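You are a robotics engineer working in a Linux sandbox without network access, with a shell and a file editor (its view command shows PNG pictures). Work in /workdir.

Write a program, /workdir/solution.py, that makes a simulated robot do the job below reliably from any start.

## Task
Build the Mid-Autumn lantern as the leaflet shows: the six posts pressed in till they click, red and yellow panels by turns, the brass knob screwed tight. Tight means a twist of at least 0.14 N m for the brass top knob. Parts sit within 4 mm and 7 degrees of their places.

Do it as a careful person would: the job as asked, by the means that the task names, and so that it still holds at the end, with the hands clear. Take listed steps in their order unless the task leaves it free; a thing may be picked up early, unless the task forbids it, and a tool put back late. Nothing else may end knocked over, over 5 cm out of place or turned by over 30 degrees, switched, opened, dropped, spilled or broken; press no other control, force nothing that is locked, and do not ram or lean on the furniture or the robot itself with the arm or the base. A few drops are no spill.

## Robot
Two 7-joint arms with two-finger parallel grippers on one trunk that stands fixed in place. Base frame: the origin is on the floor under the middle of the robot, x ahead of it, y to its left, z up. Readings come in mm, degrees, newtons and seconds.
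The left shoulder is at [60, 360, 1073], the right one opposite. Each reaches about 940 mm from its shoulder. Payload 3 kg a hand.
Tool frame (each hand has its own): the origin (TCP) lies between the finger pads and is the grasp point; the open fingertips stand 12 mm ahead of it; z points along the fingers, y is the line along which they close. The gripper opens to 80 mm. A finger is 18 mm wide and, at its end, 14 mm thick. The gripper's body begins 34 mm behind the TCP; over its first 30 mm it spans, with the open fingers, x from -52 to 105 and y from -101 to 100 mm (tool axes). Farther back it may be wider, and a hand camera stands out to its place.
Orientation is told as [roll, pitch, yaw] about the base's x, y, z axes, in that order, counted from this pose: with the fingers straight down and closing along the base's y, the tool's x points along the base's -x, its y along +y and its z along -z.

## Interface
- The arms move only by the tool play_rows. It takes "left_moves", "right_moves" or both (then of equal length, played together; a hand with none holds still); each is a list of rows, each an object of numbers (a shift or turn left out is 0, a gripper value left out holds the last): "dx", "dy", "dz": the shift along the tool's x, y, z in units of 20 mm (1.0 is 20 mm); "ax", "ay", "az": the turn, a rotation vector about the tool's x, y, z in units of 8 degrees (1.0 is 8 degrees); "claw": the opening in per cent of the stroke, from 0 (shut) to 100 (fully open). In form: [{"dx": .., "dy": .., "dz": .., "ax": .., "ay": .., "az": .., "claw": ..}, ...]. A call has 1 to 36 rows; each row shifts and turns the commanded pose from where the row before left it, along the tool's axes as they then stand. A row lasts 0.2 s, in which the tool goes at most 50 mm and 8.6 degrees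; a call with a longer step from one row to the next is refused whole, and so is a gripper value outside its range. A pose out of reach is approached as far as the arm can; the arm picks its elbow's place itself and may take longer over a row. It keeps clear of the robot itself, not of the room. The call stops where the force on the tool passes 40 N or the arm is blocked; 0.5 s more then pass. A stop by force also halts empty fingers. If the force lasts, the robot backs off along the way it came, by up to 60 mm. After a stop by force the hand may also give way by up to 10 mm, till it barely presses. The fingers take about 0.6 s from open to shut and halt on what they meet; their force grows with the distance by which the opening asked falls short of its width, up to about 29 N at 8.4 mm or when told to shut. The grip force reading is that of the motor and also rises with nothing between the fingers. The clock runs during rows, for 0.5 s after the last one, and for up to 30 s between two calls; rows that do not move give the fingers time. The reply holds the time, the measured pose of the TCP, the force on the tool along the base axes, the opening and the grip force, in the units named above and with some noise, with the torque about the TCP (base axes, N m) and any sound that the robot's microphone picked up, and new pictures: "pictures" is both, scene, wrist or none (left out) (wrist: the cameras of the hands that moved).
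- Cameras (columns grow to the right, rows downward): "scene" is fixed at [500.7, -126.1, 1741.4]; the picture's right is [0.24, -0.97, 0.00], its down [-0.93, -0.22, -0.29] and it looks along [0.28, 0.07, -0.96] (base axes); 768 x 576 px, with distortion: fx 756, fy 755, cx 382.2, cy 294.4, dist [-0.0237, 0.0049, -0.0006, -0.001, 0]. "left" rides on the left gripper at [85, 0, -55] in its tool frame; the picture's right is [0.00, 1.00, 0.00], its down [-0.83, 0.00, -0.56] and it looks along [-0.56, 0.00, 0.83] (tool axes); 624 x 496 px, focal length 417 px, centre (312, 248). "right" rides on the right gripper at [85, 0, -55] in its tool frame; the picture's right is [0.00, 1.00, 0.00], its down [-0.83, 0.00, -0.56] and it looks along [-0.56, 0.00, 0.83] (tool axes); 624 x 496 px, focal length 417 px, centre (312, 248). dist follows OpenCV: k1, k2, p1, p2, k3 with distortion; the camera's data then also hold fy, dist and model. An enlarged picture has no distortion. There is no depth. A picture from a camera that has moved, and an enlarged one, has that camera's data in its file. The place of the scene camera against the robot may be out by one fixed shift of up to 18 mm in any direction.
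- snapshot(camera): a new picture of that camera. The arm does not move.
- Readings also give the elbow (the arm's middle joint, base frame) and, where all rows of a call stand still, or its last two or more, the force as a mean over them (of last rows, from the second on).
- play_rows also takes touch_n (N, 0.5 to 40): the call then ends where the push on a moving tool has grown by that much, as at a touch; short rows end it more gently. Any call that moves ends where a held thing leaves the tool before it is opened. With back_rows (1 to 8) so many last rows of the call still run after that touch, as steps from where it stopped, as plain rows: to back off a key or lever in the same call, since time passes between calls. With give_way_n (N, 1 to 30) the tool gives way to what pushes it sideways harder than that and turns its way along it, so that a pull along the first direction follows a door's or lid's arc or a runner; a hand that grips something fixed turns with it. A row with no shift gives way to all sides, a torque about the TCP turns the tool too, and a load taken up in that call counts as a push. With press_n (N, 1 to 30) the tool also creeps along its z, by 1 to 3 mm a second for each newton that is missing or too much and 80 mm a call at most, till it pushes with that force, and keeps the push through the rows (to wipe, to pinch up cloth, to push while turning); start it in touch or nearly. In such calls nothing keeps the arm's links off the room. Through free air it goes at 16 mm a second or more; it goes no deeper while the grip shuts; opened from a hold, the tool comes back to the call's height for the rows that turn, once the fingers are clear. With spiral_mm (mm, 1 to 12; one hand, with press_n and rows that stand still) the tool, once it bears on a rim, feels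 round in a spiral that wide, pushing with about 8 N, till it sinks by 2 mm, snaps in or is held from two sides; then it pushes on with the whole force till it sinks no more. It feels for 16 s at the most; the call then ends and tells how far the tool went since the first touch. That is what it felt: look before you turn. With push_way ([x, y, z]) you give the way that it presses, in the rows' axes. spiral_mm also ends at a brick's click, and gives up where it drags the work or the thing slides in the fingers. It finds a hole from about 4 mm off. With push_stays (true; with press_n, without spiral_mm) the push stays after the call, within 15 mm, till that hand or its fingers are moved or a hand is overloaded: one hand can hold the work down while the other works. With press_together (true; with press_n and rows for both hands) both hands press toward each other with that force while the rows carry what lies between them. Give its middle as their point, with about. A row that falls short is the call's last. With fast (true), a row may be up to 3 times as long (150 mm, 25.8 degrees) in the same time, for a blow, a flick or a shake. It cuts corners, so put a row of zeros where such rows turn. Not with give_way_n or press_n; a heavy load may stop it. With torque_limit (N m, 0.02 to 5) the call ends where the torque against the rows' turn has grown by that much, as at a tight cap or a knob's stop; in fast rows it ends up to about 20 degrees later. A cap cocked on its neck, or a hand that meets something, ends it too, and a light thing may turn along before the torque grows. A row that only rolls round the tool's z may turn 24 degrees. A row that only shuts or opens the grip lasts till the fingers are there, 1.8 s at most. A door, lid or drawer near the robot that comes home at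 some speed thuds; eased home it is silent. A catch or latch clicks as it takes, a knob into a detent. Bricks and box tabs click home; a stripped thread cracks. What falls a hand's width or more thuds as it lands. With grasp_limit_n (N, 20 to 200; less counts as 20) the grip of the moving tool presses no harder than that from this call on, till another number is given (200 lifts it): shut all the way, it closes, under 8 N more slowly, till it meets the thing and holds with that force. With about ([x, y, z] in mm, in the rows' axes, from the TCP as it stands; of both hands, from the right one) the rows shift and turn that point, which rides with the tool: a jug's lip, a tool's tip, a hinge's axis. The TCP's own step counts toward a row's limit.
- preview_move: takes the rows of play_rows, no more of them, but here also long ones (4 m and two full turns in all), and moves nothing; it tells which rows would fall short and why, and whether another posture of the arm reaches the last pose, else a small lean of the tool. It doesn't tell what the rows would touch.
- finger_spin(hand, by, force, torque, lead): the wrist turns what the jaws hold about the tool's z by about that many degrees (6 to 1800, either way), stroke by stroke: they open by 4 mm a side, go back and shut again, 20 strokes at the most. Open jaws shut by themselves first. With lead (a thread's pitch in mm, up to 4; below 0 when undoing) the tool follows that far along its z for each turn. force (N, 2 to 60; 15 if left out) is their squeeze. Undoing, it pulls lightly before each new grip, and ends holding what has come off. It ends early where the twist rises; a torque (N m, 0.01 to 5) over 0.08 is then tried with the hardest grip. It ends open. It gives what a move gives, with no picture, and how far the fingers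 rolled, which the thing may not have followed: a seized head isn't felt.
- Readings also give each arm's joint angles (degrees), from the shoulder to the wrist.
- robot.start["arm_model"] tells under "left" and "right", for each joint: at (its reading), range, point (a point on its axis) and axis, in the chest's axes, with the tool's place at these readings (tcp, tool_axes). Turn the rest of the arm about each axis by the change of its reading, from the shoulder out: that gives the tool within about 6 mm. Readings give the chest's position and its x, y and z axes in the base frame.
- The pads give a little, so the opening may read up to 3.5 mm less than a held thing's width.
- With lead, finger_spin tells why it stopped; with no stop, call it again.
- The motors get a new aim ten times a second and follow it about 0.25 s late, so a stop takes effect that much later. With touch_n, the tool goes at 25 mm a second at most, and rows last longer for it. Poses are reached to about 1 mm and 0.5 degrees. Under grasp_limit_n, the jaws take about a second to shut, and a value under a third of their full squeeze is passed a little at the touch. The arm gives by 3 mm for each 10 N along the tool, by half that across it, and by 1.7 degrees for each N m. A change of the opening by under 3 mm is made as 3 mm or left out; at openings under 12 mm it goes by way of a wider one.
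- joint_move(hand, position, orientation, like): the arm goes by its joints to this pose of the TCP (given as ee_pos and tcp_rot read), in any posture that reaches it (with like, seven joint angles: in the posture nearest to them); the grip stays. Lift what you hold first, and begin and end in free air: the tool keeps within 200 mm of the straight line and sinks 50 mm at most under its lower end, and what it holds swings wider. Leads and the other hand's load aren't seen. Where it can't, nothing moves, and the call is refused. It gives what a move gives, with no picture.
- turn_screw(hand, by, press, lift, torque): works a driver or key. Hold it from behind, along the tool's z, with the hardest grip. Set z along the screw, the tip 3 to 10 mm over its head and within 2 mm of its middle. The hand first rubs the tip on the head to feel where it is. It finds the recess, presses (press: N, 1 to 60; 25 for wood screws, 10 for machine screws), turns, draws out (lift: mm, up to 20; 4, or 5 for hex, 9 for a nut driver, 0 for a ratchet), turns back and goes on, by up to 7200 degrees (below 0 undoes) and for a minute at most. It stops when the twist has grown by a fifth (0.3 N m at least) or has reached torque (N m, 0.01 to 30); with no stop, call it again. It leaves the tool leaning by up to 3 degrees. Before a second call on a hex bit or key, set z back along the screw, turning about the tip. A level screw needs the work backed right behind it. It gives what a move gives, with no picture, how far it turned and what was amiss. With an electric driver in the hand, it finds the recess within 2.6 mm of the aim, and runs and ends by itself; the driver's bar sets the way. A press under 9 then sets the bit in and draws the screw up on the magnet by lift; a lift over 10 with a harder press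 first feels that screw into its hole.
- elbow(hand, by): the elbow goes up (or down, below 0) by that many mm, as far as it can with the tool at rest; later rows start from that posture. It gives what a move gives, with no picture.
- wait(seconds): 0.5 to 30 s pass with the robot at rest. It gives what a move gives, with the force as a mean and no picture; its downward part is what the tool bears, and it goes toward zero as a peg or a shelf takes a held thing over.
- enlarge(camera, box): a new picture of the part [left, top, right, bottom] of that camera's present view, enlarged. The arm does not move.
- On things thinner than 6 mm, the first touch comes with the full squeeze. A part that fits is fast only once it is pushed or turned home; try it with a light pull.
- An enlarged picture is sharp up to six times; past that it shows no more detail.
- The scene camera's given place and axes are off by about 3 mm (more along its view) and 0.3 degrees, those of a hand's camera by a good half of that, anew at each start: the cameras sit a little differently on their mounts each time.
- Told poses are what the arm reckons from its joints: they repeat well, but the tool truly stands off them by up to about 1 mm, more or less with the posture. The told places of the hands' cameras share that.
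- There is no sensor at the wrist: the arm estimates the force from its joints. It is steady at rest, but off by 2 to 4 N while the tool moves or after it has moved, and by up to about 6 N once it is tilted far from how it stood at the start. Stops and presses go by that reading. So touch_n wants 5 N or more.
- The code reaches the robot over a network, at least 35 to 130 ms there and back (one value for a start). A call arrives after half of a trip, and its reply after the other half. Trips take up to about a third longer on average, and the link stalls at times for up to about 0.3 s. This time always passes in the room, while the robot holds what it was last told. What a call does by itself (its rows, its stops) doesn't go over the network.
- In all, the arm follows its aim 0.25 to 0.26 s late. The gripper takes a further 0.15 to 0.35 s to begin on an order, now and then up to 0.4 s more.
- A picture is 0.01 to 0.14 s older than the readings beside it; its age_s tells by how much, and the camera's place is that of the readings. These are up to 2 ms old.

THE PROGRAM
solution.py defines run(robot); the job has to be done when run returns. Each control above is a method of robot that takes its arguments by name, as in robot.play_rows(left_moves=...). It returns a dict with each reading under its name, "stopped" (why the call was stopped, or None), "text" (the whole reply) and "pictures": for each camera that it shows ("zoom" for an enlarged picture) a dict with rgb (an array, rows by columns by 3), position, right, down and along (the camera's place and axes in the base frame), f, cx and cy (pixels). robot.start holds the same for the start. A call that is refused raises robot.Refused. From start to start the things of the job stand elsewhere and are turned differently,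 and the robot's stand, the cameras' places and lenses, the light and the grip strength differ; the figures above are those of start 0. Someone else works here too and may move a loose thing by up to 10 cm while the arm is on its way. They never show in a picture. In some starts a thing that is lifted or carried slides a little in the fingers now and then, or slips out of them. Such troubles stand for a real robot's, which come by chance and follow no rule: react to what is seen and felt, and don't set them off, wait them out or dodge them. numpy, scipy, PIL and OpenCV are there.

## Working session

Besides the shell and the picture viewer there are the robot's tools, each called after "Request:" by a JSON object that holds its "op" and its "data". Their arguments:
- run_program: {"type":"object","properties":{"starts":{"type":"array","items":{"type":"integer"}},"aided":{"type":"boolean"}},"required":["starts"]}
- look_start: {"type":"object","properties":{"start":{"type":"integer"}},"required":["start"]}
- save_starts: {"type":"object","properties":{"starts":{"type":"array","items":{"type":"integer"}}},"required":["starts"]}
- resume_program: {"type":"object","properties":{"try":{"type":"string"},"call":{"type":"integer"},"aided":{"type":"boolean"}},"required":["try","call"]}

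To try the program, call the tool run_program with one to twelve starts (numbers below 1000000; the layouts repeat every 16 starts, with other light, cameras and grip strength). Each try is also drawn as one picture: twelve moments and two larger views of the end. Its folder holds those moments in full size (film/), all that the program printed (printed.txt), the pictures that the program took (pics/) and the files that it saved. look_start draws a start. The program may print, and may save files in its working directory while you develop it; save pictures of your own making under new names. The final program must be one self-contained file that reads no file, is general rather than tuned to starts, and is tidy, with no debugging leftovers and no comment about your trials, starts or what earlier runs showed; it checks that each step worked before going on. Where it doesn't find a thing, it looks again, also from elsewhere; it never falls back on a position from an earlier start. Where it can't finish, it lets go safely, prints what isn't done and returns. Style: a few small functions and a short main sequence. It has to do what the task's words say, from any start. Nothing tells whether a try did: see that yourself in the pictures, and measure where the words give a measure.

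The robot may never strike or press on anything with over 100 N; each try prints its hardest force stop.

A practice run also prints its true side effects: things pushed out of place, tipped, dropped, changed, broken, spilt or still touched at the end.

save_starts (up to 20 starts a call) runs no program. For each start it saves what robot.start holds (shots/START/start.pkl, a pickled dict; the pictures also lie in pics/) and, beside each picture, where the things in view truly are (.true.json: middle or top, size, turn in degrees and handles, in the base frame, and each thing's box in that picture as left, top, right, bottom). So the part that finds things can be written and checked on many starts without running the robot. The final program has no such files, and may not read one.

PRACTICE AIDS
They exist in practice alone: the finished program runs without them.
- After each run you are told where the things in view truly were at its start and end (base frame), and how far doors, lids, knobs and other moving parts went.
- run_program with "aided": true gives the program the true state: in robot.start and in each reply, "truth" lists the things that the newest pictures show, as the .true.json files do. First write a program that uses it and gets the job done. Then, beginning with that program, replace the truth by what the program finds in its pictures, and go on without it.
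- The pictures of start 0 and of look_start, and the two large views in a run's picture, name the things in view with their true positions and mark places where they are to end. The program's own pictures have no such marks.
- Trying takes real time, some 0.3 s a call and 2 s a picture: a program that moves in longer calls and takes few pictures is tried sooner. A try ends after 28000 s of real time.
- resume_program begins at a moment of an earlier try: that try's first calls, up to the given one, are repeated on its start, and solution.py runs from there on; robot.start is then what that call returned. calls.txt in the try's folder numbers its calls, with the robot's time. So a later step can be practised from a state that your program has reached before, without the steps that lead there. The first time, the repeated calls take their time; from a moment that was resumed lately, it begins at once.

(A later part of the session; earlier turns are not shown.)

```bash
cd /workdir && ls src dev && wc -l src/*
```

```text
dev:
build.py
cases.py
clean.py
data.py
drawlay.py
dry.py
dryable.py
dryall.sh
drycases.py
dryfall.py
e1.py
e2.py
e3.py
e4.py
e5.py
final.py
findall.py
hooks.py
k104.py
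knobset.py
lg.sh
lib0.py
load.py
meas.py
mont.py
pics.py
raw.py
reachmap.py
replay.py
resume.py
show.py
showsurv.py
sub.py
views.py
x1.py
x10.py
x11.py
x12.py
x13.py
x14.py
x15.py
x16.py
x2.py
x3.py
x4.py
x5.py
x6.py
x7.py
x8.py
x9.py

src:
a_geometry.py
b_vision.py
c_parts.py
c_shapes.py
d_hand.py
e_bench.py
f_carry.py
f_room.py
g_lantern.py
h_recover.py
z_main.py
   80 src/a_geometry.py
  183 src/b_vision.py
  124 src/c_parts.py
  154 src/c_shapes.py
  246 src/d_hand.py
  234 src/e_bench.py
  200 src/f_carry.py
  131 src/f_room.py
  150 src/g_lantern.py
   75 src/h_recover.py
   60 src/z_main.py
 1637 total
```

```bash
cd /workdir && cat src/a_geometry.py src/d_hand.py
```

```text
"""Builds the Mid-Autumn lantern: candle, drum, posts, panels, frame, roof, knob.

Lengths are in mm and angles in degrees. The place of a thing is a 4x4 matrix whose origin
is the middle of its foot. A pose of a hand is (x, y, z, yaw, pitch, roll).
"""
import itertools
from collections import namedtuple
from contextlib import suppress

import cv2
import numpy as np
from numpy.linalg import inv, norm
from scipy.optimize import least_squares
from scipy.spatial import KDTree
from scipy.spatial.transform import Rotation

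TABLE, TABLE_EDGE = 720.0, 540.0  # height of its top, and x of its front
SIXTHS = range(0, 360, 60)
NOWHERE = np.zeros((0, 3))


class Trouble(Exception):
    """A step did not work."""


class NoWay(Trouble):
    """There is no room or reach for a move; nothing has been touched."""


# ---------------------------------------------------------------- geometry

def place(x=0.0, y=0.0, z=0.0, yaw=0.0, pitch=0.0, roll=0.0):
    matrix = np.eye(4)
    matrix[:3, :3] = Rotation.from_euler("xyz", [roll, pitch, yaw], degrees=True).as_matrix()
    matrix[:3, 3] = x, y, z
    return matrix


def places(points, turns):
    matrices = np.tile(np.eye(4), (len(points), 1, 1))
    matrices[:, :3, 3], matrices[:, :3, :3] = points, turns.as_matrix()
    return matrices


def tool(pose):
    return place(*pose) @ np.diag([-1.0, 1.0, -1.0, 1.0])


def apply(matrix, points):
    return np.asarray(points, float) @ matrix[:3, :3].T + matrix[:3, 3]


def heading(vector):
    return np.degrees(np.arctan2(vector[1], vector[0]))


def tilt(at):
    return np.degrees(np.arccos(np.clip(at[2, 2], -1, 1)))


def wrap(angle, period=360):
    return (angle + period / 2) % period - period / 2


def polar(radius, angle, z=0.0):
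    angle = np.radians(angle)
    return np.stack(np.broadcast_arrays(radius * np.cos(angle), radius * np.sin(angle), z), -1)


def ring(radius, z, count=12, start=0):
    return polar(radius, start + np.arange(count) * 360 / count, z)


def grid(xs, ys, zs):
    return np.array(list(itertools.product(*map(np.atleast_1d, (xs, ys, zs)))), float)


def unit(vectors):
    return vectors / (norm(vectors, axis=-1, keepdims=True) + 1e-9)


# ---------------------------------------------------------------- the hands

CLEAR = 945.0  # nothing in the workplace is as tall as this
CAMERA = place(85, 0, -55, pitch=-34.2) @ place(yaw=90)  # in the tool frame
FINGERS, BODY = slice(6), slice(6, None)  # among the hand's boxes


def hand_boxes(opening):
    """The hand as boxes (low corner, high corner) in the tool frame."""
    gap = opening / 2
    fingers = [((-9, gap, -7), (9, gap + 14, 12)), ((-10, gap + 1, -20), (10, gap + 20, -7)),
               ((-11, gap + 1, -34), (11, gap + 26, -20))]
    mirrored = [((a[0], -b[1], a[2]), (b[0], -a[1], b[2])) for a, b in fingers]
    return np.array(fingers + mirrored + [
        ((-20, -101, -107), (20, 101, -34)), ((-52, -15, -88), (-20, 15, -45)),
        ((72, -15, -80), (100, 15, -46)), ((20, -15, -92), (90, 15, -70)),
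        ((-44, -44, -260), (44, 44, -107))], float)


def lowest(at, opening, parts):
    """The height of the lowest point of these parts of the hand, for one place of the tool or many."""
    heights = hand_boxes(opening)[parts] * at[..., None, None, 2, :3]
    return at[..., 2, 3] + heights.min(-2).sum(-1).min(-1)


def berth(at):
    """Points all over the room that one hand leaves to the other."""
    return apply(at, np.vstack([box(low - 8, high + 8, 14) for low, high in hand_boxes(50)]))


class Hand:
    def __init__(self, robot, side):
        self.robot, self.side, self.state = robot, side, robot.start
        self.sign = 1 if side == "left" else -1
        self.shoulder = np.array([60.0, 360.0 * self.sign, 1073.0])
        self.white, self.mount, self.heard, self.last_pick = None, np.zeros(6), "", None
        self.resync()

    def read(self, name):
        return self.state[f"{self.side}_{name}"]

    def measured(self):
        return tool([*self.read("ee_pos"), *self.read("tcp_rot")[::-1]])

    def mid_yaw(self, point):
        """The yaw at which the last joint is in the middle of its range."""
        return heading(point - self.shoulder) - 45 * self.sign

    def pose_of(self, matrix, near=None):
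        """The pose with the yaw nearest to the given, or else the present one."""
        near = self.pose[3] if near is None else near
        roll, pitch, yaw = Rotation.from_matrix(matrix[:3, :3] * (-1, 1, -1)).as_euler("xyz", degrees=True)
        return np.r_[matrix[:3, 3], near + wrap(yaw - near), pitch, roll]

    def ease(self, pose):
        """Roughly how far (mm) a pose lies within the arm's reach."""
        axis = tool(pose)[:3, 2]
        wrist = pose[:3] - 207 * axis - self.shoulder
        along = wrist @ axis
        stretch = np.hypot(along, norm(wrist - along * axis) - 88)
        twist = abs(pose[3] - self.mid_yaw(pose[:3])) - 1.3 * min(abs(pose[4]), 30)
        bend = 1.1 * np.degrees(np.arcsin(axis[:2] @ unit(wrist[:2]))) - 0.1 * norm(wrist[:2]) - 0.12 * wrist[2]
        return min(705 - stretch, 3 * (150 - twist), 3 * (13 - bend))

    def clearance(self, pose, opening, cloud):
        """The least distance from the hand and its wrist to the points, and from its body to the table."""
        boxes, frame = hand_boxes(opening), inv(tool(pose))
        local = apply(frame, cloud)
        wrist = local - np.r_[88 * unit(apply(frame, self.shoulder)[:2]), -207]
        wrist_gaps = np.maximum(norm(wrist[:, :2], axis=1) - 115, abs(wrist[:, 2]) - 52)
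        local = local[(abs(local[:, :2]) < 115).all(1) & (local[:, 2] < 25), None]
        outside = np.maximum(boxes[:, 0] - local, local - boxes[:, 1])
        gaps = norm(np.maximum(outside, 0), axis=2) + np.minimum(outside.max(2), 0)
        return min(gaps.min(initial=99), wrist_gaps.min(), lowest(tool(pose), opening, BODY) - TABLE)

    def rows(self, poses, pace, turn=7):
        rows, aim, last = [], self.aim, self.pose
        for goal in poses:
            change = np.subtract(goal, last)
            count = np.ceil(max(norm(change[:3]) / pace, norm(change[3:]) / turn))
            for pose in np.linspace(last, goal, int(count) + 1)[1:]:
                step, aim = inv(aim) @ tool(pose), tool(pose)
                values = np.r_[step[:3, 3] / 20, Rotation.from_matrix(step[:3, :3]).as_rotvec(degrees=True) / 8]
                rows.append(dict(zip(("dx", "dy", "dz", "ax", "ay", "az"), values.tolist())))
            last = goal
        return rows

    def follows(self, poses):
        reply = self.robot.preview_move(**{self.side + "_moves": self.rows(poses, 150, 30) + [{}]})
        return "fall short" not in reply["text"]

    def reaches(self, pose, hang):
        return self.follows(self.route(pose, hang))

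    def play(self, rows, **options):
        for first in range(0, len(rows), 36):
            self.state = self.robot.play_rows(**{self.side + "_moves": rows[first:first + 36]}, **options)
            self.heard += str(self.state.get("heard", ""))
            if self.state["stopped"]:
                break
        return self.state["stopped"]

    def resync(self):
        """Takes the measured pose as the aim; the joints tell which whole turn its yaw is in."""
        *_, fifth, sixth, last = self.read("joint angles")
        self.aim = self.measured()
        self.pose = self.pose_of(self.aim, self.mid_yaw(self.aim[:3, 3])
                                 + self.sign * (last + 45 + fifth * np.cos(np.radians(sixth))))

    def slide(self, *poses, pace=40, **options):
        """Moves through the poses in straight lines. Gives the reason if it was stopped."""
        start, goal = self.pose, np.array(poses[-1], float)
        stopped = self.play(self.rows(poses, pace) + [{}] * 2, **options)
        if stopped:
            way = goal[:3] - start[:3]
            share = (self.measured()[:3, 3] - start[:3]) @ way / max(way @ way, 1e-6)
            goal = start + (goal - start) * np.clip(share, 0, 1)
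        self.pose, self.aim = goal, tool(goal)
        off = inv(self.aim) @ self.measured() - np.eye(4)
        if norm(off[:, 3]) > 2.0 or abs(off[:3, :3]).max() > 0.011:
            self.resync()
        return stopped

    def push(self, depth):
        """Aims so much lower, whether or not the tool can follow."""
        goal = raised(self.pose, -depth)
        if self.play(self.rows([goal], 3) + [{}] * 2):
            self.resync()
            raise Trouble(f"the {self.side} hand pushed too hard")
        self.pose, self.aim = goal, tool(goal)

    def relax(self):
        self.push(self.pose[2] - self.measured()[2, 3])

    def spin(self, angle):
        """Turns the upright tool about its own axis, clockwise from above."""
        count = int(np.ceil(abs(angle) / 24))
        if count and self.play([{"az": angle / count / 8}] * count + [{}] * 2):
            self.resync()
            raise Trouble(f"the {self.side} hand was stopped while turning")
        self.aim = self.aim @ place(yaw=angle)
        self.pose = self.pose_of(self.aim, self.pose[3] - angle)

    def lower(self, pose, pace=5):
        """Goes down to the pose by feel; a touch counts if it comes twice. Gives how far short it stopped."""
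        for _ in range(2):
            if not self.slide(pose, pace=pace, touch_n=6):
                break
        return self.measured()[2, 3] - pose[2]

    def move(self, *poses, **options):
        """Moves through free air, and makes sure that the last pose is reached."""
        for path in (poses, poses[-1:], poses[-1:]):
            stopped = self.slide(*path, **options)
            gap = norm(self.pose - poses[-1])
            if stopped or gap > 10:
                raise Trouble(f"the {self.side} arm did not get there: {stopped or 'out of reach'}")
            if gap == 0:
                break

    def route(self, pose, hang):
        """The way over the top of everything; a long turn is made upright and well within reach."""
        start, end = at_height(self.pose, CLEAR + hang), at_height(pose, CLEAR + hang)
        swing = abs(end[3] - start[3]) > 70 and max(norm(start[4:]), norm(end[4:])) > 20
        eases = [self.ease(between) for between in np.linspace(start, end, 9)]
        if not swing and min(eases) >= min(eases[0], eases[-1], 10) - 1:
            return start, end, pose
        return start, self.relaxed(start), self.relaxed(end), end, pose

    def relaxed(self, pose):
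        out, middle = pose[:2] - self.shoulder[:2], self.mid_yaw(pose[:3])
        nearer = pose[:2] + unit(out) * min(0, 700 - norm(out))
        return np.r_[nearer, pose[2], np.clip(pose[3], middle - 135, middle + 135), 0, 0]

    def travel(self, pose, hang=10):
        *high, pose = self.route(np.array(pose, float), hang)
        self.move(*high)
        self.sink(pose)

    def sink(self, pose):
        """Goes down among the things, slowly enough to stop at a touch."""
        if norm(pose - self.pose) > 0:
            self.move(pose, pace=25, touch_n=12)

    def resting(self):
        return self.pose[1] * self.sign > 440 and self.pose[0] < 490

    def contortion(self):
        """How far the upper arm has twisted about itself."""
        return abs(self.read("joint angles")[2])

    def rest(self):
        """Goes aside, and straightens the arm out if it has wound itself up."""
        pose = [480, 450 * self.sign, 1080, 0, 0, 0]
        self.travel(pose)
        if self.contortion() > 20:
            self.state = self.robot.joint_move(hand=self.side, position=pose[:3], orientation=[0, 0, 0],
                                               like=[0, -20, 0, 140, 0, 60, 0])
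            self.resync()

    def fingers(self):
        boxes = hand_boxes(self.read("gripper_width"))[FINGERS]
        return apply(self.measured(), np.vstack([box(low, high, 4.6) for low, high in boxes]))

    def grip(self, *openings):
        self.play([row for opening in openings for row in ({"claw": opening / 0.8}, {}, {})])
        return self.read("gripper_width")

    def snapshot(self):
        picture = self.robot.snapshot(camera=self.side)["pictures"][self.side]
        if self.white is None:
            self.white = table_colour(picture)
        self.lens = picture["f"], np.array([picture["cx"], picture["cy"]]), np.array(picture["rgb"].shape[1::-1])
        return View(picture, self.white, self.mount)

    def close_up(self, points, margin=12):
        """An enlarged picture that holds the points."""
        f, centre, size = self.lens
        local = apply(inv(self.measured() @ CAMERA), points)
        pixels = centre + f * local[:, :2] / local[:, 2:]
        half = max((np.ptp(pixels, axis=0) / 2 + margin * f / local[:, 2].mean()) / size) * size
        half = np.clip(half, size / 12, size / 2)
        middle = np.clip((pixels.min(0) + pixels.max(0)) / 2, half, size - half)
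        box = np.r_[middle - half, middle + half].round().astype(int).tolist()
        return View(self.robot.enlarge(camera=self.side, box=box)["pictures"]["zoom"], self.white, self.mount)


def at_height(pose, least):
    """The pose raised to the least height, and so that the hand's body passes over everything."""
    return raised(pose, max(0, least - pose[2], CLEAR - 8 - lowest(tool(pose), 0, BODY)))


def raised(pose, by):
    return pose + np.array([0, 0, by, 0, 0, 0])


def backed(pose, by):
    """The pose moved upward in the plane between the fingers."""
    across = tool(pose)[:3, 1]
    return pose + np.r_[by * unit((0, 0, 1) - across[2] * across), 0, 0, 0]


def watching(point, distance, yaw, pitch):
    """The pose from which the hand's camera looks straight at a point."""
    return np.r_[point - apply(tool([0, 0, 0, yaw, pitch]) @ CAMERA, (0, 0, distance)), yaw, pitch, 0]
```

```bash
cd /workdir && cat src/e_bench.py src/f_carry.py
```

```text
# ---------------------------------------------------------------- the workplace

WHOLE_TABLE, WORKPLACE = ((530, 925), (-700, 700)), ((545, 870), (-540, 500))
ON_TABLE = 5, 5, 0, 0, 0, 3  # how far a thing may be off, along and about its x, y, z
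IN_HAND = {"candle": (1.5, 1, 1.5, 0.5, 1, 0.5), "drum": (1.5, 1, 1.5, 0, 0, 0), "post": (1.5, 1, 3, 0.5, 3, 0.5),
           "panel": (1.5, 1, 3, 0.5, 5, 0.5), "frame": (1.5, 1, 2, 0.5, 4, 0.5), "roof": (1.5, 1, 2, 0.5, 1, 0.5),
           "knob": (1.5, 1, 3, 0, 0, 0)}
SLIPS = {"post": (7, 0), "panel": (5, -3)}  # steps in which a part may have sunk and swung, if not 3.5 mm straight
SEEN = 0.3  # a thing is there if this share of its edges agrees
# or, where it may lie any way round, if its shape matches so well
FOUND = dict(post=0.55, candle=0.57, knob=0.58, drum=0.6, roof=0.6, base=0.6, frame=0.62, panel=0.66)


class Bench:
    """The hands, and each thing with its place on what carries it: the table, a hand or another thing."""

    def __init__(self, robot):
        self.left, self.right = self.hands = Hand(robot, "left"), Hand(robot, "right")
        self.things, self.unsure, self.lost, self.fence = {}, {"knob"}, set(), NOWHERE
        self.surveys, self.holds_tried, self.upset = 0, [], False

    def origin(self, carrier):
        if carrier is None:
            return np.eye(4)
        return getattr(self, carrier).measured() if carrier in ("left", "right") else self.where(carrier)

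    def where(self, name):
        carrier, at = self.things[name]
        return self.origin(carrier) @ at

    def note(self, name, at, carrier=None):
        self.things[name] = carrier, inv(self.origin(carrier)) @ at

    def lose(self, name):
        self.note(name, self.where(name))
        self.lost.add(name)

    def holder(self, name):
        return next((hand for hand in self.hands if self.things[name][0] == hand.side), None)

    def carried_by(self, carrier):
        return [name for name in self.things if self.things[name][0] == carrier]

    def cloud(self, *without):
        """Points all over the things, but for the lost and the named ones and what they carry."""
        names = [name for name, (carrier, _) in self.things.items() if not {name, carrier} & {*without, *self.lost}]
        return np.vstack([NOWHERE] + [bulk(name, self.where(name)) for name in names])

    def obstacles(self, *without):
        return np.vstack([self.cloud(*without), self.fence])

    def other(self, hand):
        return self.left if hand is self.right else self.right

    def use(self, hand):
        """Gets the other hand out of the way, and this one into a good posture."""
        other = self.other(hand)
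        if not other.resting() and not self.carried_by(other.side):
            other.rest()
        if hand.contortion() > 65 and not self.carried_by(hand.side):
            hand.rest()
        return hand

    def overview(self, hand, y):
        self.use(hand).travel([600, y, 1085, 0, 10, 0])
        hand.grip(80)
        return hand.snapshot()

    def survey(self):
        """Pictures of the whole workplace, from other points each time."""
        aside = (0, 35, -35)[self.surveys % 3]
        self.surveys += 1
        return [self.overview(hand, y + aside) for hand, y in
                ((self.right, -330), (self.right, -90), (self.left, 50), (self.left, 290))]


def unhidden(model, at, eye, cloud):
    """The edges that no point of the cloud hides from the eye."""
    sight, cloud = apply(at, model[:, :3]) - eye, cloud - eye
    along = unit(sight) @ cloud.T
    hides = ((cloud ** 2).sum(1) - along ** 2 < 10) & (along < norm(sight, axis=1)[:, None] - 8)
    return model[~hides.any(1)]


def best_fit(view, model, guesses, cloud, in_hand):
    """Fits what can be seen of a model, from one guess after another. Gives its place and the share that agrees."""
    width = np.ptp(model[:, 0])
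    reach, play, window = (5, in_hand, 3) if in_hand else (14, ON_TABLE, 0.8 + width / 70)
    best, agree = guesses[0], None
    for guess in guesses:
        seen = unhidden(model, guess, view.eye, cloud)
        seen = seen[outline(view, seen, guess)[2] > 0]
        if len(seen) > 13 + width / 9 and (agree or 0) < 0.8:
            found, share = fit([view], seen, shifted(view, seen, guess, reach), play, window)
            if agree is None or share > agree + 0.06:
                best, agree = found, share
    return best, agree


def measure(bench, hand, name):
    """Fits a thing in a close-up from where the hand stands, and notes its place if the fit is good.

    Gives the share of its edges that agree, or None if too few of them can be seen from there.
    """
    carrier, at = bench.things[name][0], bench.where(name)
    held = carrier == hand.side
    model = EDGES.get("held " * held + kind(name), EDGES[kind(name)])
    view = hand.close_up(apply(at, model[:, :3]), 15 + model[:, 6].max())
    others = [bulk(other, bench.where(other)) for other in bench.things.keys() - bench.lost - {name}]
    pivot = place(*apply(inv(at), hand.measured()[:3, 3]) * held)
    drop, swing = SLIPS.get(kind(name), (3.5, 0))
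    guesses = [at @ pivot @ place(z=-drop * i, pitch=swing * i) for i in range(4 if held else 1)]
    found, agree = best_fit(view, turned(model, inv(pivot)), guesses, np.vstack([hand.fingers(), *others]),
                            IN_HAND[kind(name)] if held else None)
    found = found @ inv(pivot)
    print("   measured", name, agree and round(agree, 2), (inv(at) @ found)[:3, 3])
    if agree and agree > 0.7 and "rack" in str(carrier):  # a rack is light, and creeps as it is emptied
        bench.note(carrier, place(*(found - at)[:2, 3]) @ bench.where(carrier))
    if agree and agree > (0.6 if held else 0.4):
        bench.note(name, found, carrier)
    return agree


def confirm(bench, hand, name, least=SEEN):
    agree = measure(bench, hand, name)
    if agree is not None and agree < least:
        raise Trouble(f"the {kind(name)} is not where it should be")


def find(bench, views, name, area):
    at, score = search(views, name, area, taken=bench.cloud())
    print(name, at[:2, 3], score)
    if score < 0.7:
        raise Trouble(f"the {name} is not to be seen")
    bench.note(name, at)


def fence(cloud, middle):
    """Points that keep the hands off the leaflet behind the parts, and off what stands to either side of them."""
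    back = cloud[:, 0].max() + 12
    sides = min(cloud[:, 1].min() - 30, middle - 430), max(cloud[:, 1].max() + 30, middle + 450)
    beyond = np.ravel(sides + np.outer(range(0, 150, 15), (-1, 1)))
    return np.vstack([grid(back, np.arange(*sides, 12), np.arange(TABLE, 1000, 12)),
                      grid(np.arange(TABLE_EDGE, back, 12), sides, TABLE - 10),  # bounds for putting things down
                      grid(np.arange(TABLE_EDGE + 235, back, 15), beyond, np.arange(TABLE, TABLE + 100, 15))])


def find_all(bench):
    views, bench.things = bench.survey(), {}
    find(bench, views, "base", WORKPLACE)
    bench.things["rod"] = "base", place()
    middle = bench.where("base")[1, 3]
    zone = WORKPLACE[0], (middle - 430, middle + 480)  # other work goes on to either side
    for name in ("frame", "roof", "post rack", "panel rack", "drum", "candle"):
        find(bench, views, name, zone)
    bench.note("knob", max((search([view], "knob", zone) for view in views), key=lambda found: found[1])[0])
    faces = [apply(bench.where("panel rack"), grid(range(-14, 15, 4), y, range(100, 118, 4))) for y in PANEL_SEATS]
    redness = [np.nanmean([view.colour("red", face) for view in views]) for face in faces]
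    for i, seat in enumerate(np.argsort(redness)[::-1]):  # panels 0 to 2 are the red ones
        bench.things[f"panel {i}"] = "panel rack", place(0, PANEL_SEATS[seat], 12)
        bench.things[f"post {i}"] = "post rack", place(0, POST_SEATS[i], 12)
    bench.fence = fence(bench.cloud(), middle)


def fit_mount(views, name, at, mount):
    """Fits a thing and the camera's mounting together, beginning with the shift that makes the views agree."""
    rough = [search([view], name, around(at[:3, 3], 25), heading(at[:, 0]))[0] for view in views]
    at = place(*np.mean(rough, 0)[:3, 3], heading(rough[0][:, 0]))
    mount[:2] += np.mean([view.axes[:2] @ (at - seen)[:3, 3] for view, seen in zip(views, rough)], 0)
    return fit(views, EDGES[name], at, (3, 3, 0.5, 0, 0, 3), 4, mount)


def calibrate(bench, hand, name):
    """Finds how the camera sits on the hand, from pictures of a thing taken all round."""
    at, views, mount = bench.where(name), [], hand.mount.copy()
    outward = heading(at[:3, 3] - bench.use(hand).shoulder)
    for (turn, pitch, distance), aside in itertools.product(((10, 0, 380), (-160, 30, 360)), (125, -125)):
        yaw = outward + turn * hand.sign
        hand.travel(watching(at[:3, 3] + polar(aside, yaw + 90), distance, yaw, pitch))
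        views.append(hand.close_up(apply(at, ring(85, 15))))
    at, agree = fit_mount(views, name, at, mount)
    print(hand.side, "mount", mount.round(2), agree, at[:3, 3].round(2), heading(at[:, 0]))
    if agree < 0.62:
        bench.lose(name)
        raise Trouble(f"the {name} is not where it should be")
    hand.mount = mount
    bench.note(name, at)


def around(point, reach):
    return [(max(c - reach, low), min(c + reach, high)) for c, (low, high) in zip(point, WHOLE_TABLE)]


def look_round(bench, point):
    """Brings the handier camera to four places over a point, and gives its hand at each."""
    tours = []
    for hand, turn, pitch in itertools.product(bench.hands, range(-135, 136, 45), (20, 34, 45)):
        middle = watching(point, 340, hand.mid_yaw(point) + turn, pitch)
        too_far = max(berth(tool(middle))[:, 0].max() + 130 - bench.fence[:, 0].max(), 0)
        middle[0] -= too_far
        poses = [middle + np.r_[aside, 0, 0, 0] for aside in ring(105, 0, 4, middle[3] + 45)]
        merit = min(*map(hand.ease, poses), 60) - abs(pitch - 34) - too_far / 4 + 30 * hand.mount.any()
        tours.append((merit, hand, poses))
    _, hand, poses = max(tours, key=lambda tour: tour[0])
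    bench.use(hand)
    for pose in poses:
        if hand.reaches(pose, 10):
            hand.travel(at_height(pose, CLEAR + 10))
            hand.grip(80)
            yield hand


def locate(bench, name, guess):
    """Looks closely how a loose thing stands or lies near the guessed place. Tells if it is there."""
    points = bulk(name, guess)
    views = [hand.close_up(points, 30) for hand in look_round(bench, points.mean(0))]
    at, score = hunt(views, name, guess, 50, bench.cloud(name))
    print("   located", name, round(score, 2), bulk(name, at).mean(0), "tilt", round(tilt(at)), "heading", round(heading(at[:, 2])))
    if found := score > FOUND[kind(name)]:
        bench.note(name, at)
        bench.lost.discard(name)
        bench.unsure.discard(name)
    return found


def make_sure(bench, name):
    """Looks at a thing whose place is only roughly known."""
    if name in bench.lost:
        raise NoWay(f"the {kind(name)} cannot be found")
    if name in bench.unsure and not locate(bench, name, bench.where(name)):
        bench.lose(name)
        raise Trouble(f"the {kind(name)} is not where it was")


# ---------------------------------------------------------------- picking up and putting down

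class Hold(namedtuple("Hold", "x z yaw pitch width spare skew cost", defaults=(0, 0))):
    """The pose of a hand on a thing, the width between the pads, and how much wider they open."""

    @property
    def matrix(self):
        return place(yaw=self.yaw) @ place(self.x, 0, self.z, roll=self.skew) @ tool((0, 0, 0, 0, self.pitch))


def side_holds(alongs, leans, depths, width, skews=(0,), yaw=0):
    """Holds across a fallen part: so far along it, leaning so to its top, with the fingertips so deep past its axis."""
    return [Hold(way * (polar(1, abs(lean)) @ (12, 9, 0) - depth), along, yaw, way * (90 - lean),
                 width + abs(skew) / 5, 14, skew, abs(skew) / 10 + 3 * (depth < max(depths)))
            for along, lean, depth, skew, way in itertools.product(alongs, leans, depths, skews, (1, -1))]


# Holds on a standing part. A lean lets the hand pass the rod, or reach farther.
HOLDS = {
    "candle": [Hold(0, 79, 0, pitch, 16, 20) for pitch in (45, 55)],
    "drum": [Hold(0, 84, 0, pitch, 15, 20) for pitch in (45, 55)],
    "base": [Hold(0, 190, yaw, pitch, 4.7, 25) for pitch in (20, -20, 35, -35) for yaw in range(0, 360, 20)],
    "post": [Hold(0, 111, 0, pitch, 12, 14) for pitch in (0, 12, -12, 22, -22, 30, -30)],
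    "panel": [Hold(9.5, 117.5, 0, 30, 3.2, 8), Hold(12, 117.5, 0, 25, 3.2, 8)],
    "frame": [Hold(34, 13.5, 0, 0, 6.2, 14)],
    "roof": [Hold(0, 43 + abs(pitch) / 10, 0, pitch, 25, 20) for pitch in (0, 12, -12, 22, -22)],
    "knob": [Hold(0, 16, 0, 0, 21, 16), Hold(0, 22, 0, 0, 21, 16, cost=6)],
}
OVER_THE_ROOF = {"base": [Hold(0, 205.5, yaw, 0, 4.7, 25) for yaw in range(0, 360, 20)]}
LEANS = 0, 15, -15, 30, -30, 42, -42
SIDE_HOLDS = {
    "candle": side_holds((34, 54, 74), LEANS, (7, 2.5), 17) + side_holds((7,), LEANS[:5], (8,), 37),
    "drum": side_holds((62,), (0, 20, -20), (5,), 53) + side_holds((52,), (-30,), (5,), 53)
    + side_holds((79,), (0, 20), (8,), 15),
    "knob": side_holds((9.5,), (0, 20, -20, 40, -40), (8.5, 2), 21, (0, 15, -15, 30, -30)),
    "post": side_holds((12, 30, 50, 70, 90, 110), LEANS, (10, 4.5), 12),
    "panel": side_holds((15, 35, 58), LEANS, (8, 2.2), 47, yaw=90) + side_holds((15, 35, 58), LEANS, (-10,), 3.2),
}
# Holds by which a fallen part can be stood on the table, or which leave its top free for the other hand.
RIGHTING = {
    "candle": side_holds((72,), (35, 42), (7, 3), 17)[1::2],
    "drum": [Hold(0, 84, 0, pitch, 15, 14) for pitch in (-45, -55)],
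    "knob": side_holds((13.5,), (46,), (9.3,), 21)[1::2],
    "post": [hold for hold in SIDE_HOLDS["post"]
             if hold.z <= min(70, 2.2 * abs(hold.pitch) - (115 if hold.pitch < 0 else 165))],
    "panel": [hold for hold in SIDE_HOLDS["panel"] if -90 <= hold.pitch <= -50 - hold.z / 1.6],
}
Plan = namedtuple("Plan", "hand hold hang start end")  # hang: how far the thing is below the hand on the way


def ways(hand, hold, name, wheres, cloud):
    """The poses in which the hand has this hold on a thing at these places, with merit and hang; the best first."""
    found, matrix, opening = [], hold.matrix, hold.width + hold.spare
    same = (np.reshape(wheres, (-1, 1, 4, 4)) @ TURNS.get(kind(name), ROUND)).reshape(-1, 4, 4)
    for at in same[((same @ matrix)[:, 2, 2] < -0.44) & (lowest(same @ matrix, opening, FINGERS) > TABLE - 0.5)]:
        pose = hand.pose_of(at @ matrix, hand.mid_yaw(at[:3, 3]))
        hang = 0 if name == "base" else pose[2] - bulk(name, at)[:, 2].min()  # the base is never lifted high
        ease = min(hand.ease(pose), hand.ease(at_height(pose, CLEAR + hang)))
        if ease > 0 and (gap := hand.clearance(pose, opening, cloud)) > 0:
            gaps = [hand.clearance(raised(backed(pose, 32), height), opening, cloud) for height in range(0, 121, 24)]
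            merit = min(gap, *gaps, ease / 2, 10) + min(ease, 120) / 100
            if merit > 1.5:
                found.append((merit - abs(pose[4]) / 10 - abs(pose[5]) / 5, hang, pose))
    return sorted(found, key=lambda way: -way[0])


def plan(bench, name, goals, holds, hands=None):
    """Chooses a hand, its hold, and its poses where the thing is and at one of the goals."""
    make_sure(bench, name)
    cloud, giver, options = bench.obstacles(name), bench.holder(name), []
    near = berth(giver.measured()) if giver else cloud
    for hand, hold in itertools.product(hands or bench.hands, holds[kind(name)]):
        starts = ways(hand, hold, name, [bench.where(name)], near) if hand is not giver else []
        ends = ways(hand, hold, name, goals, cloud) if starts else []
        if ends:
            cost = hold.cost + 1.5 * bench.holds_tried.count(hold) + 1.5 * hand.resting() + 5 * (not hand.mount.any())
            options.append((min(starts[0][0], ends[0][0]) + starts[0][0] / 20 - cost, hand, hold, starts, ends))
    for _, hand, hold, *both in sorted(options, key=lambda option: -option[0])[:12]:
        hang = max(found[0][1] for found in both)
        poses = [next((way[2] for way in found[:4] if unseen or bench.use(hand).reaches(way[2], hang)), None)
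                 for found, unseen in zip(both, (False, giver))]  # a giving arm will have left the goal by then
        if all(pose is not None for pose in poses):
            print("plan", name, hand.side, np.array(hold), [round(f[0][0], 1) for f in both], *poses)
            bench.holds_tried.append(hold)
            return Plan(hand, hold, hang, *poses)
    raise NoWay(f"there is no way to carry the {kind(name)}")


def check_grip(hand, hold):
    if not hold.width * 0.5 - 1.5 < hand.read("gripper_width") < hold.width + 4:
        raise Trouble("it is not between the fingers")


def close_on(bench, name, route):
    """Looks at the thing from above, and grips it. Gives the pose aimed at, and the thing's place in the hand."""
    hand, hold, _, pose, _ = route
    bench.note(name, tool(pose) @ inv(hold.matrix), bench.things[name][0])
    if name != "base" and tilt(bench.where(name)) < 5:  # at the base's rod the hand leans too far to see its foot
        confirm(bench, hand, name)
        pose = hand.pose_of(bench.where(name) @ hold.matrix)
    hand.grip(hold.width + (24 if bench.holder(name) else hold.spare))
    hand.sink(backed(pose, 32))
    if hand.lower(pose, 25) > 2.5:
        raise Trouble("the fingers met something on the way down")
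    off = apply(inv(hand.measured()), pose[:3])
    hand.grip(0)
    print("picked", name, hand.read("gripper_width"), off)
    check_grip(hand, hold)
    return pose, place(off[0], 0, off[2]) @ inv(hold.matrix)


def step_back(hand):
    """Lets go of what the other hand holds, and goes aside."""
    hand.grip(min(hand.read("gripper_width") + 24, 80))
    back = hand.pose_of(hand.aim @ place(z=-60))
    hand.move(back, back + (-40, 120 * hand.sign, 0, 0, 0, 0))
    hand.rest()


def pick(bench, name, route):
    """Takes hold of a thing, on the table or out of the other hand."""
    giver = bench.holder(name)
    bench.use(route.hand).travel(at_height(backed(route.start, 60 if giver else 32), CLEAR + 10))
    try:
        pose, grasp = close_on(bench, name, route)
    except Trouble:
        if not giver:
            bench.lose(name)
        raise
    route.hand.last_pick = route._replace(start=pose), bench.things[name][0]
    bench.things[name] = route.hand.side, grasp
    if giver:
        step_back(giver)


def let_go(bench, name, route, at, carrier=None):
    hand, width = route.hand, route.hand.read("gripper_width")
    hand.grip(width + 3.4, width + route.hold.spare)  # the first gap is too narrow to topple in
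    bench.note(name, at, carrier)
    if carrier is None and kind(name) in LYING:  # it may roll or topple
        bench.unsure.add(name)
    hand.move(backed(hand.pose, 32), at_height(backed(hand.pose, 32), CLEAR + 10))


def set_down(bench, name, route):
    hand, hold, *_, end = route
    check_grip(hand, hold)
    if hand.lower(raised(end, -0.5)) > 15:
        raise Trouble("it met something on the way down")
    let_go(bench, name, route, tool(end) @ inv(hold.matrix))


def low_route(bench, name, hand, goal):
    """The lowest free way on which to carry a thing to over the goal, so that it has not far to fall; or none."""
    cloud, grasp = bench.obstacles(name), bench.things[name][1]
    known, way = KDTree(cloud), np.array(hand.route(goal, 0)[:-1])

    def gap(pose):
        load = bulk(name, tool(pose) @ grasp)
        return min(hand.clearance(pose, hand.read("gripper_width"), cloud), *known.query(load)[0], *load[:, 2] - TABLE)

    for lift in (0, 20, 45, 80, 120):
        way[:, 2] = max(hand.pose[2], goal[2]) + lift
        if all(gap(pose) > 6 for pose in np.vstack(np.linspace(way[:-1], way[1:], 40))) and hand.follows([*way, goal]):
            return list(way)


def fetch(bench, name, route, pose):
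    hand = route.hand
    pick(bench, name, route)
    hand.move(backed(hand.pose, 25), pace=15)
    if pose[2] < CLEAR and (way := low_route(bench, name, hand, pose)):
        hand.move(*way, pace=15)
        hand.sink(pose)
    else:
        hand.travel(pose, route.hang)
    check_grip(hand, route.hold)


def carry(bench, name, route):
    """Takes a thing to another place on the table."""
    fetch(bench, name, route, raised(route.end, 20))
    set_down(bench, name, route)


def free_spots(cloud, room, wish):
    """Places on the table that are so far from all the points and a little apart, the nearest to the wish first."""
    spots = grid(np.arange(TABLE_EDGE + np.clip(room, 70, 95), 850, 10), np.arange(-500, 450, 10), TABLE)
    bounds = cloud[cloud[:, 2] < TABLE - 5, 1]
    between = (spots[:, 1] > bounds.min()) & (spots[:, 1] < bounds.max())
    spots = spots[between & (KDTree(cloud[:, :2]).query(spots[:, :2])[0] > room)]
    chosen = []
    for spot in spots[np.argsort(norm((spots[:, :2] - wish) * (4, 1), axis=1))]:
        if all(norm(spot - other) > 25 + 2 * len(chosen) for other in chosen):
            chosen.append(spot)
    if not chosen:
        raise NoWay("there is no free place")
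    return chosen
```

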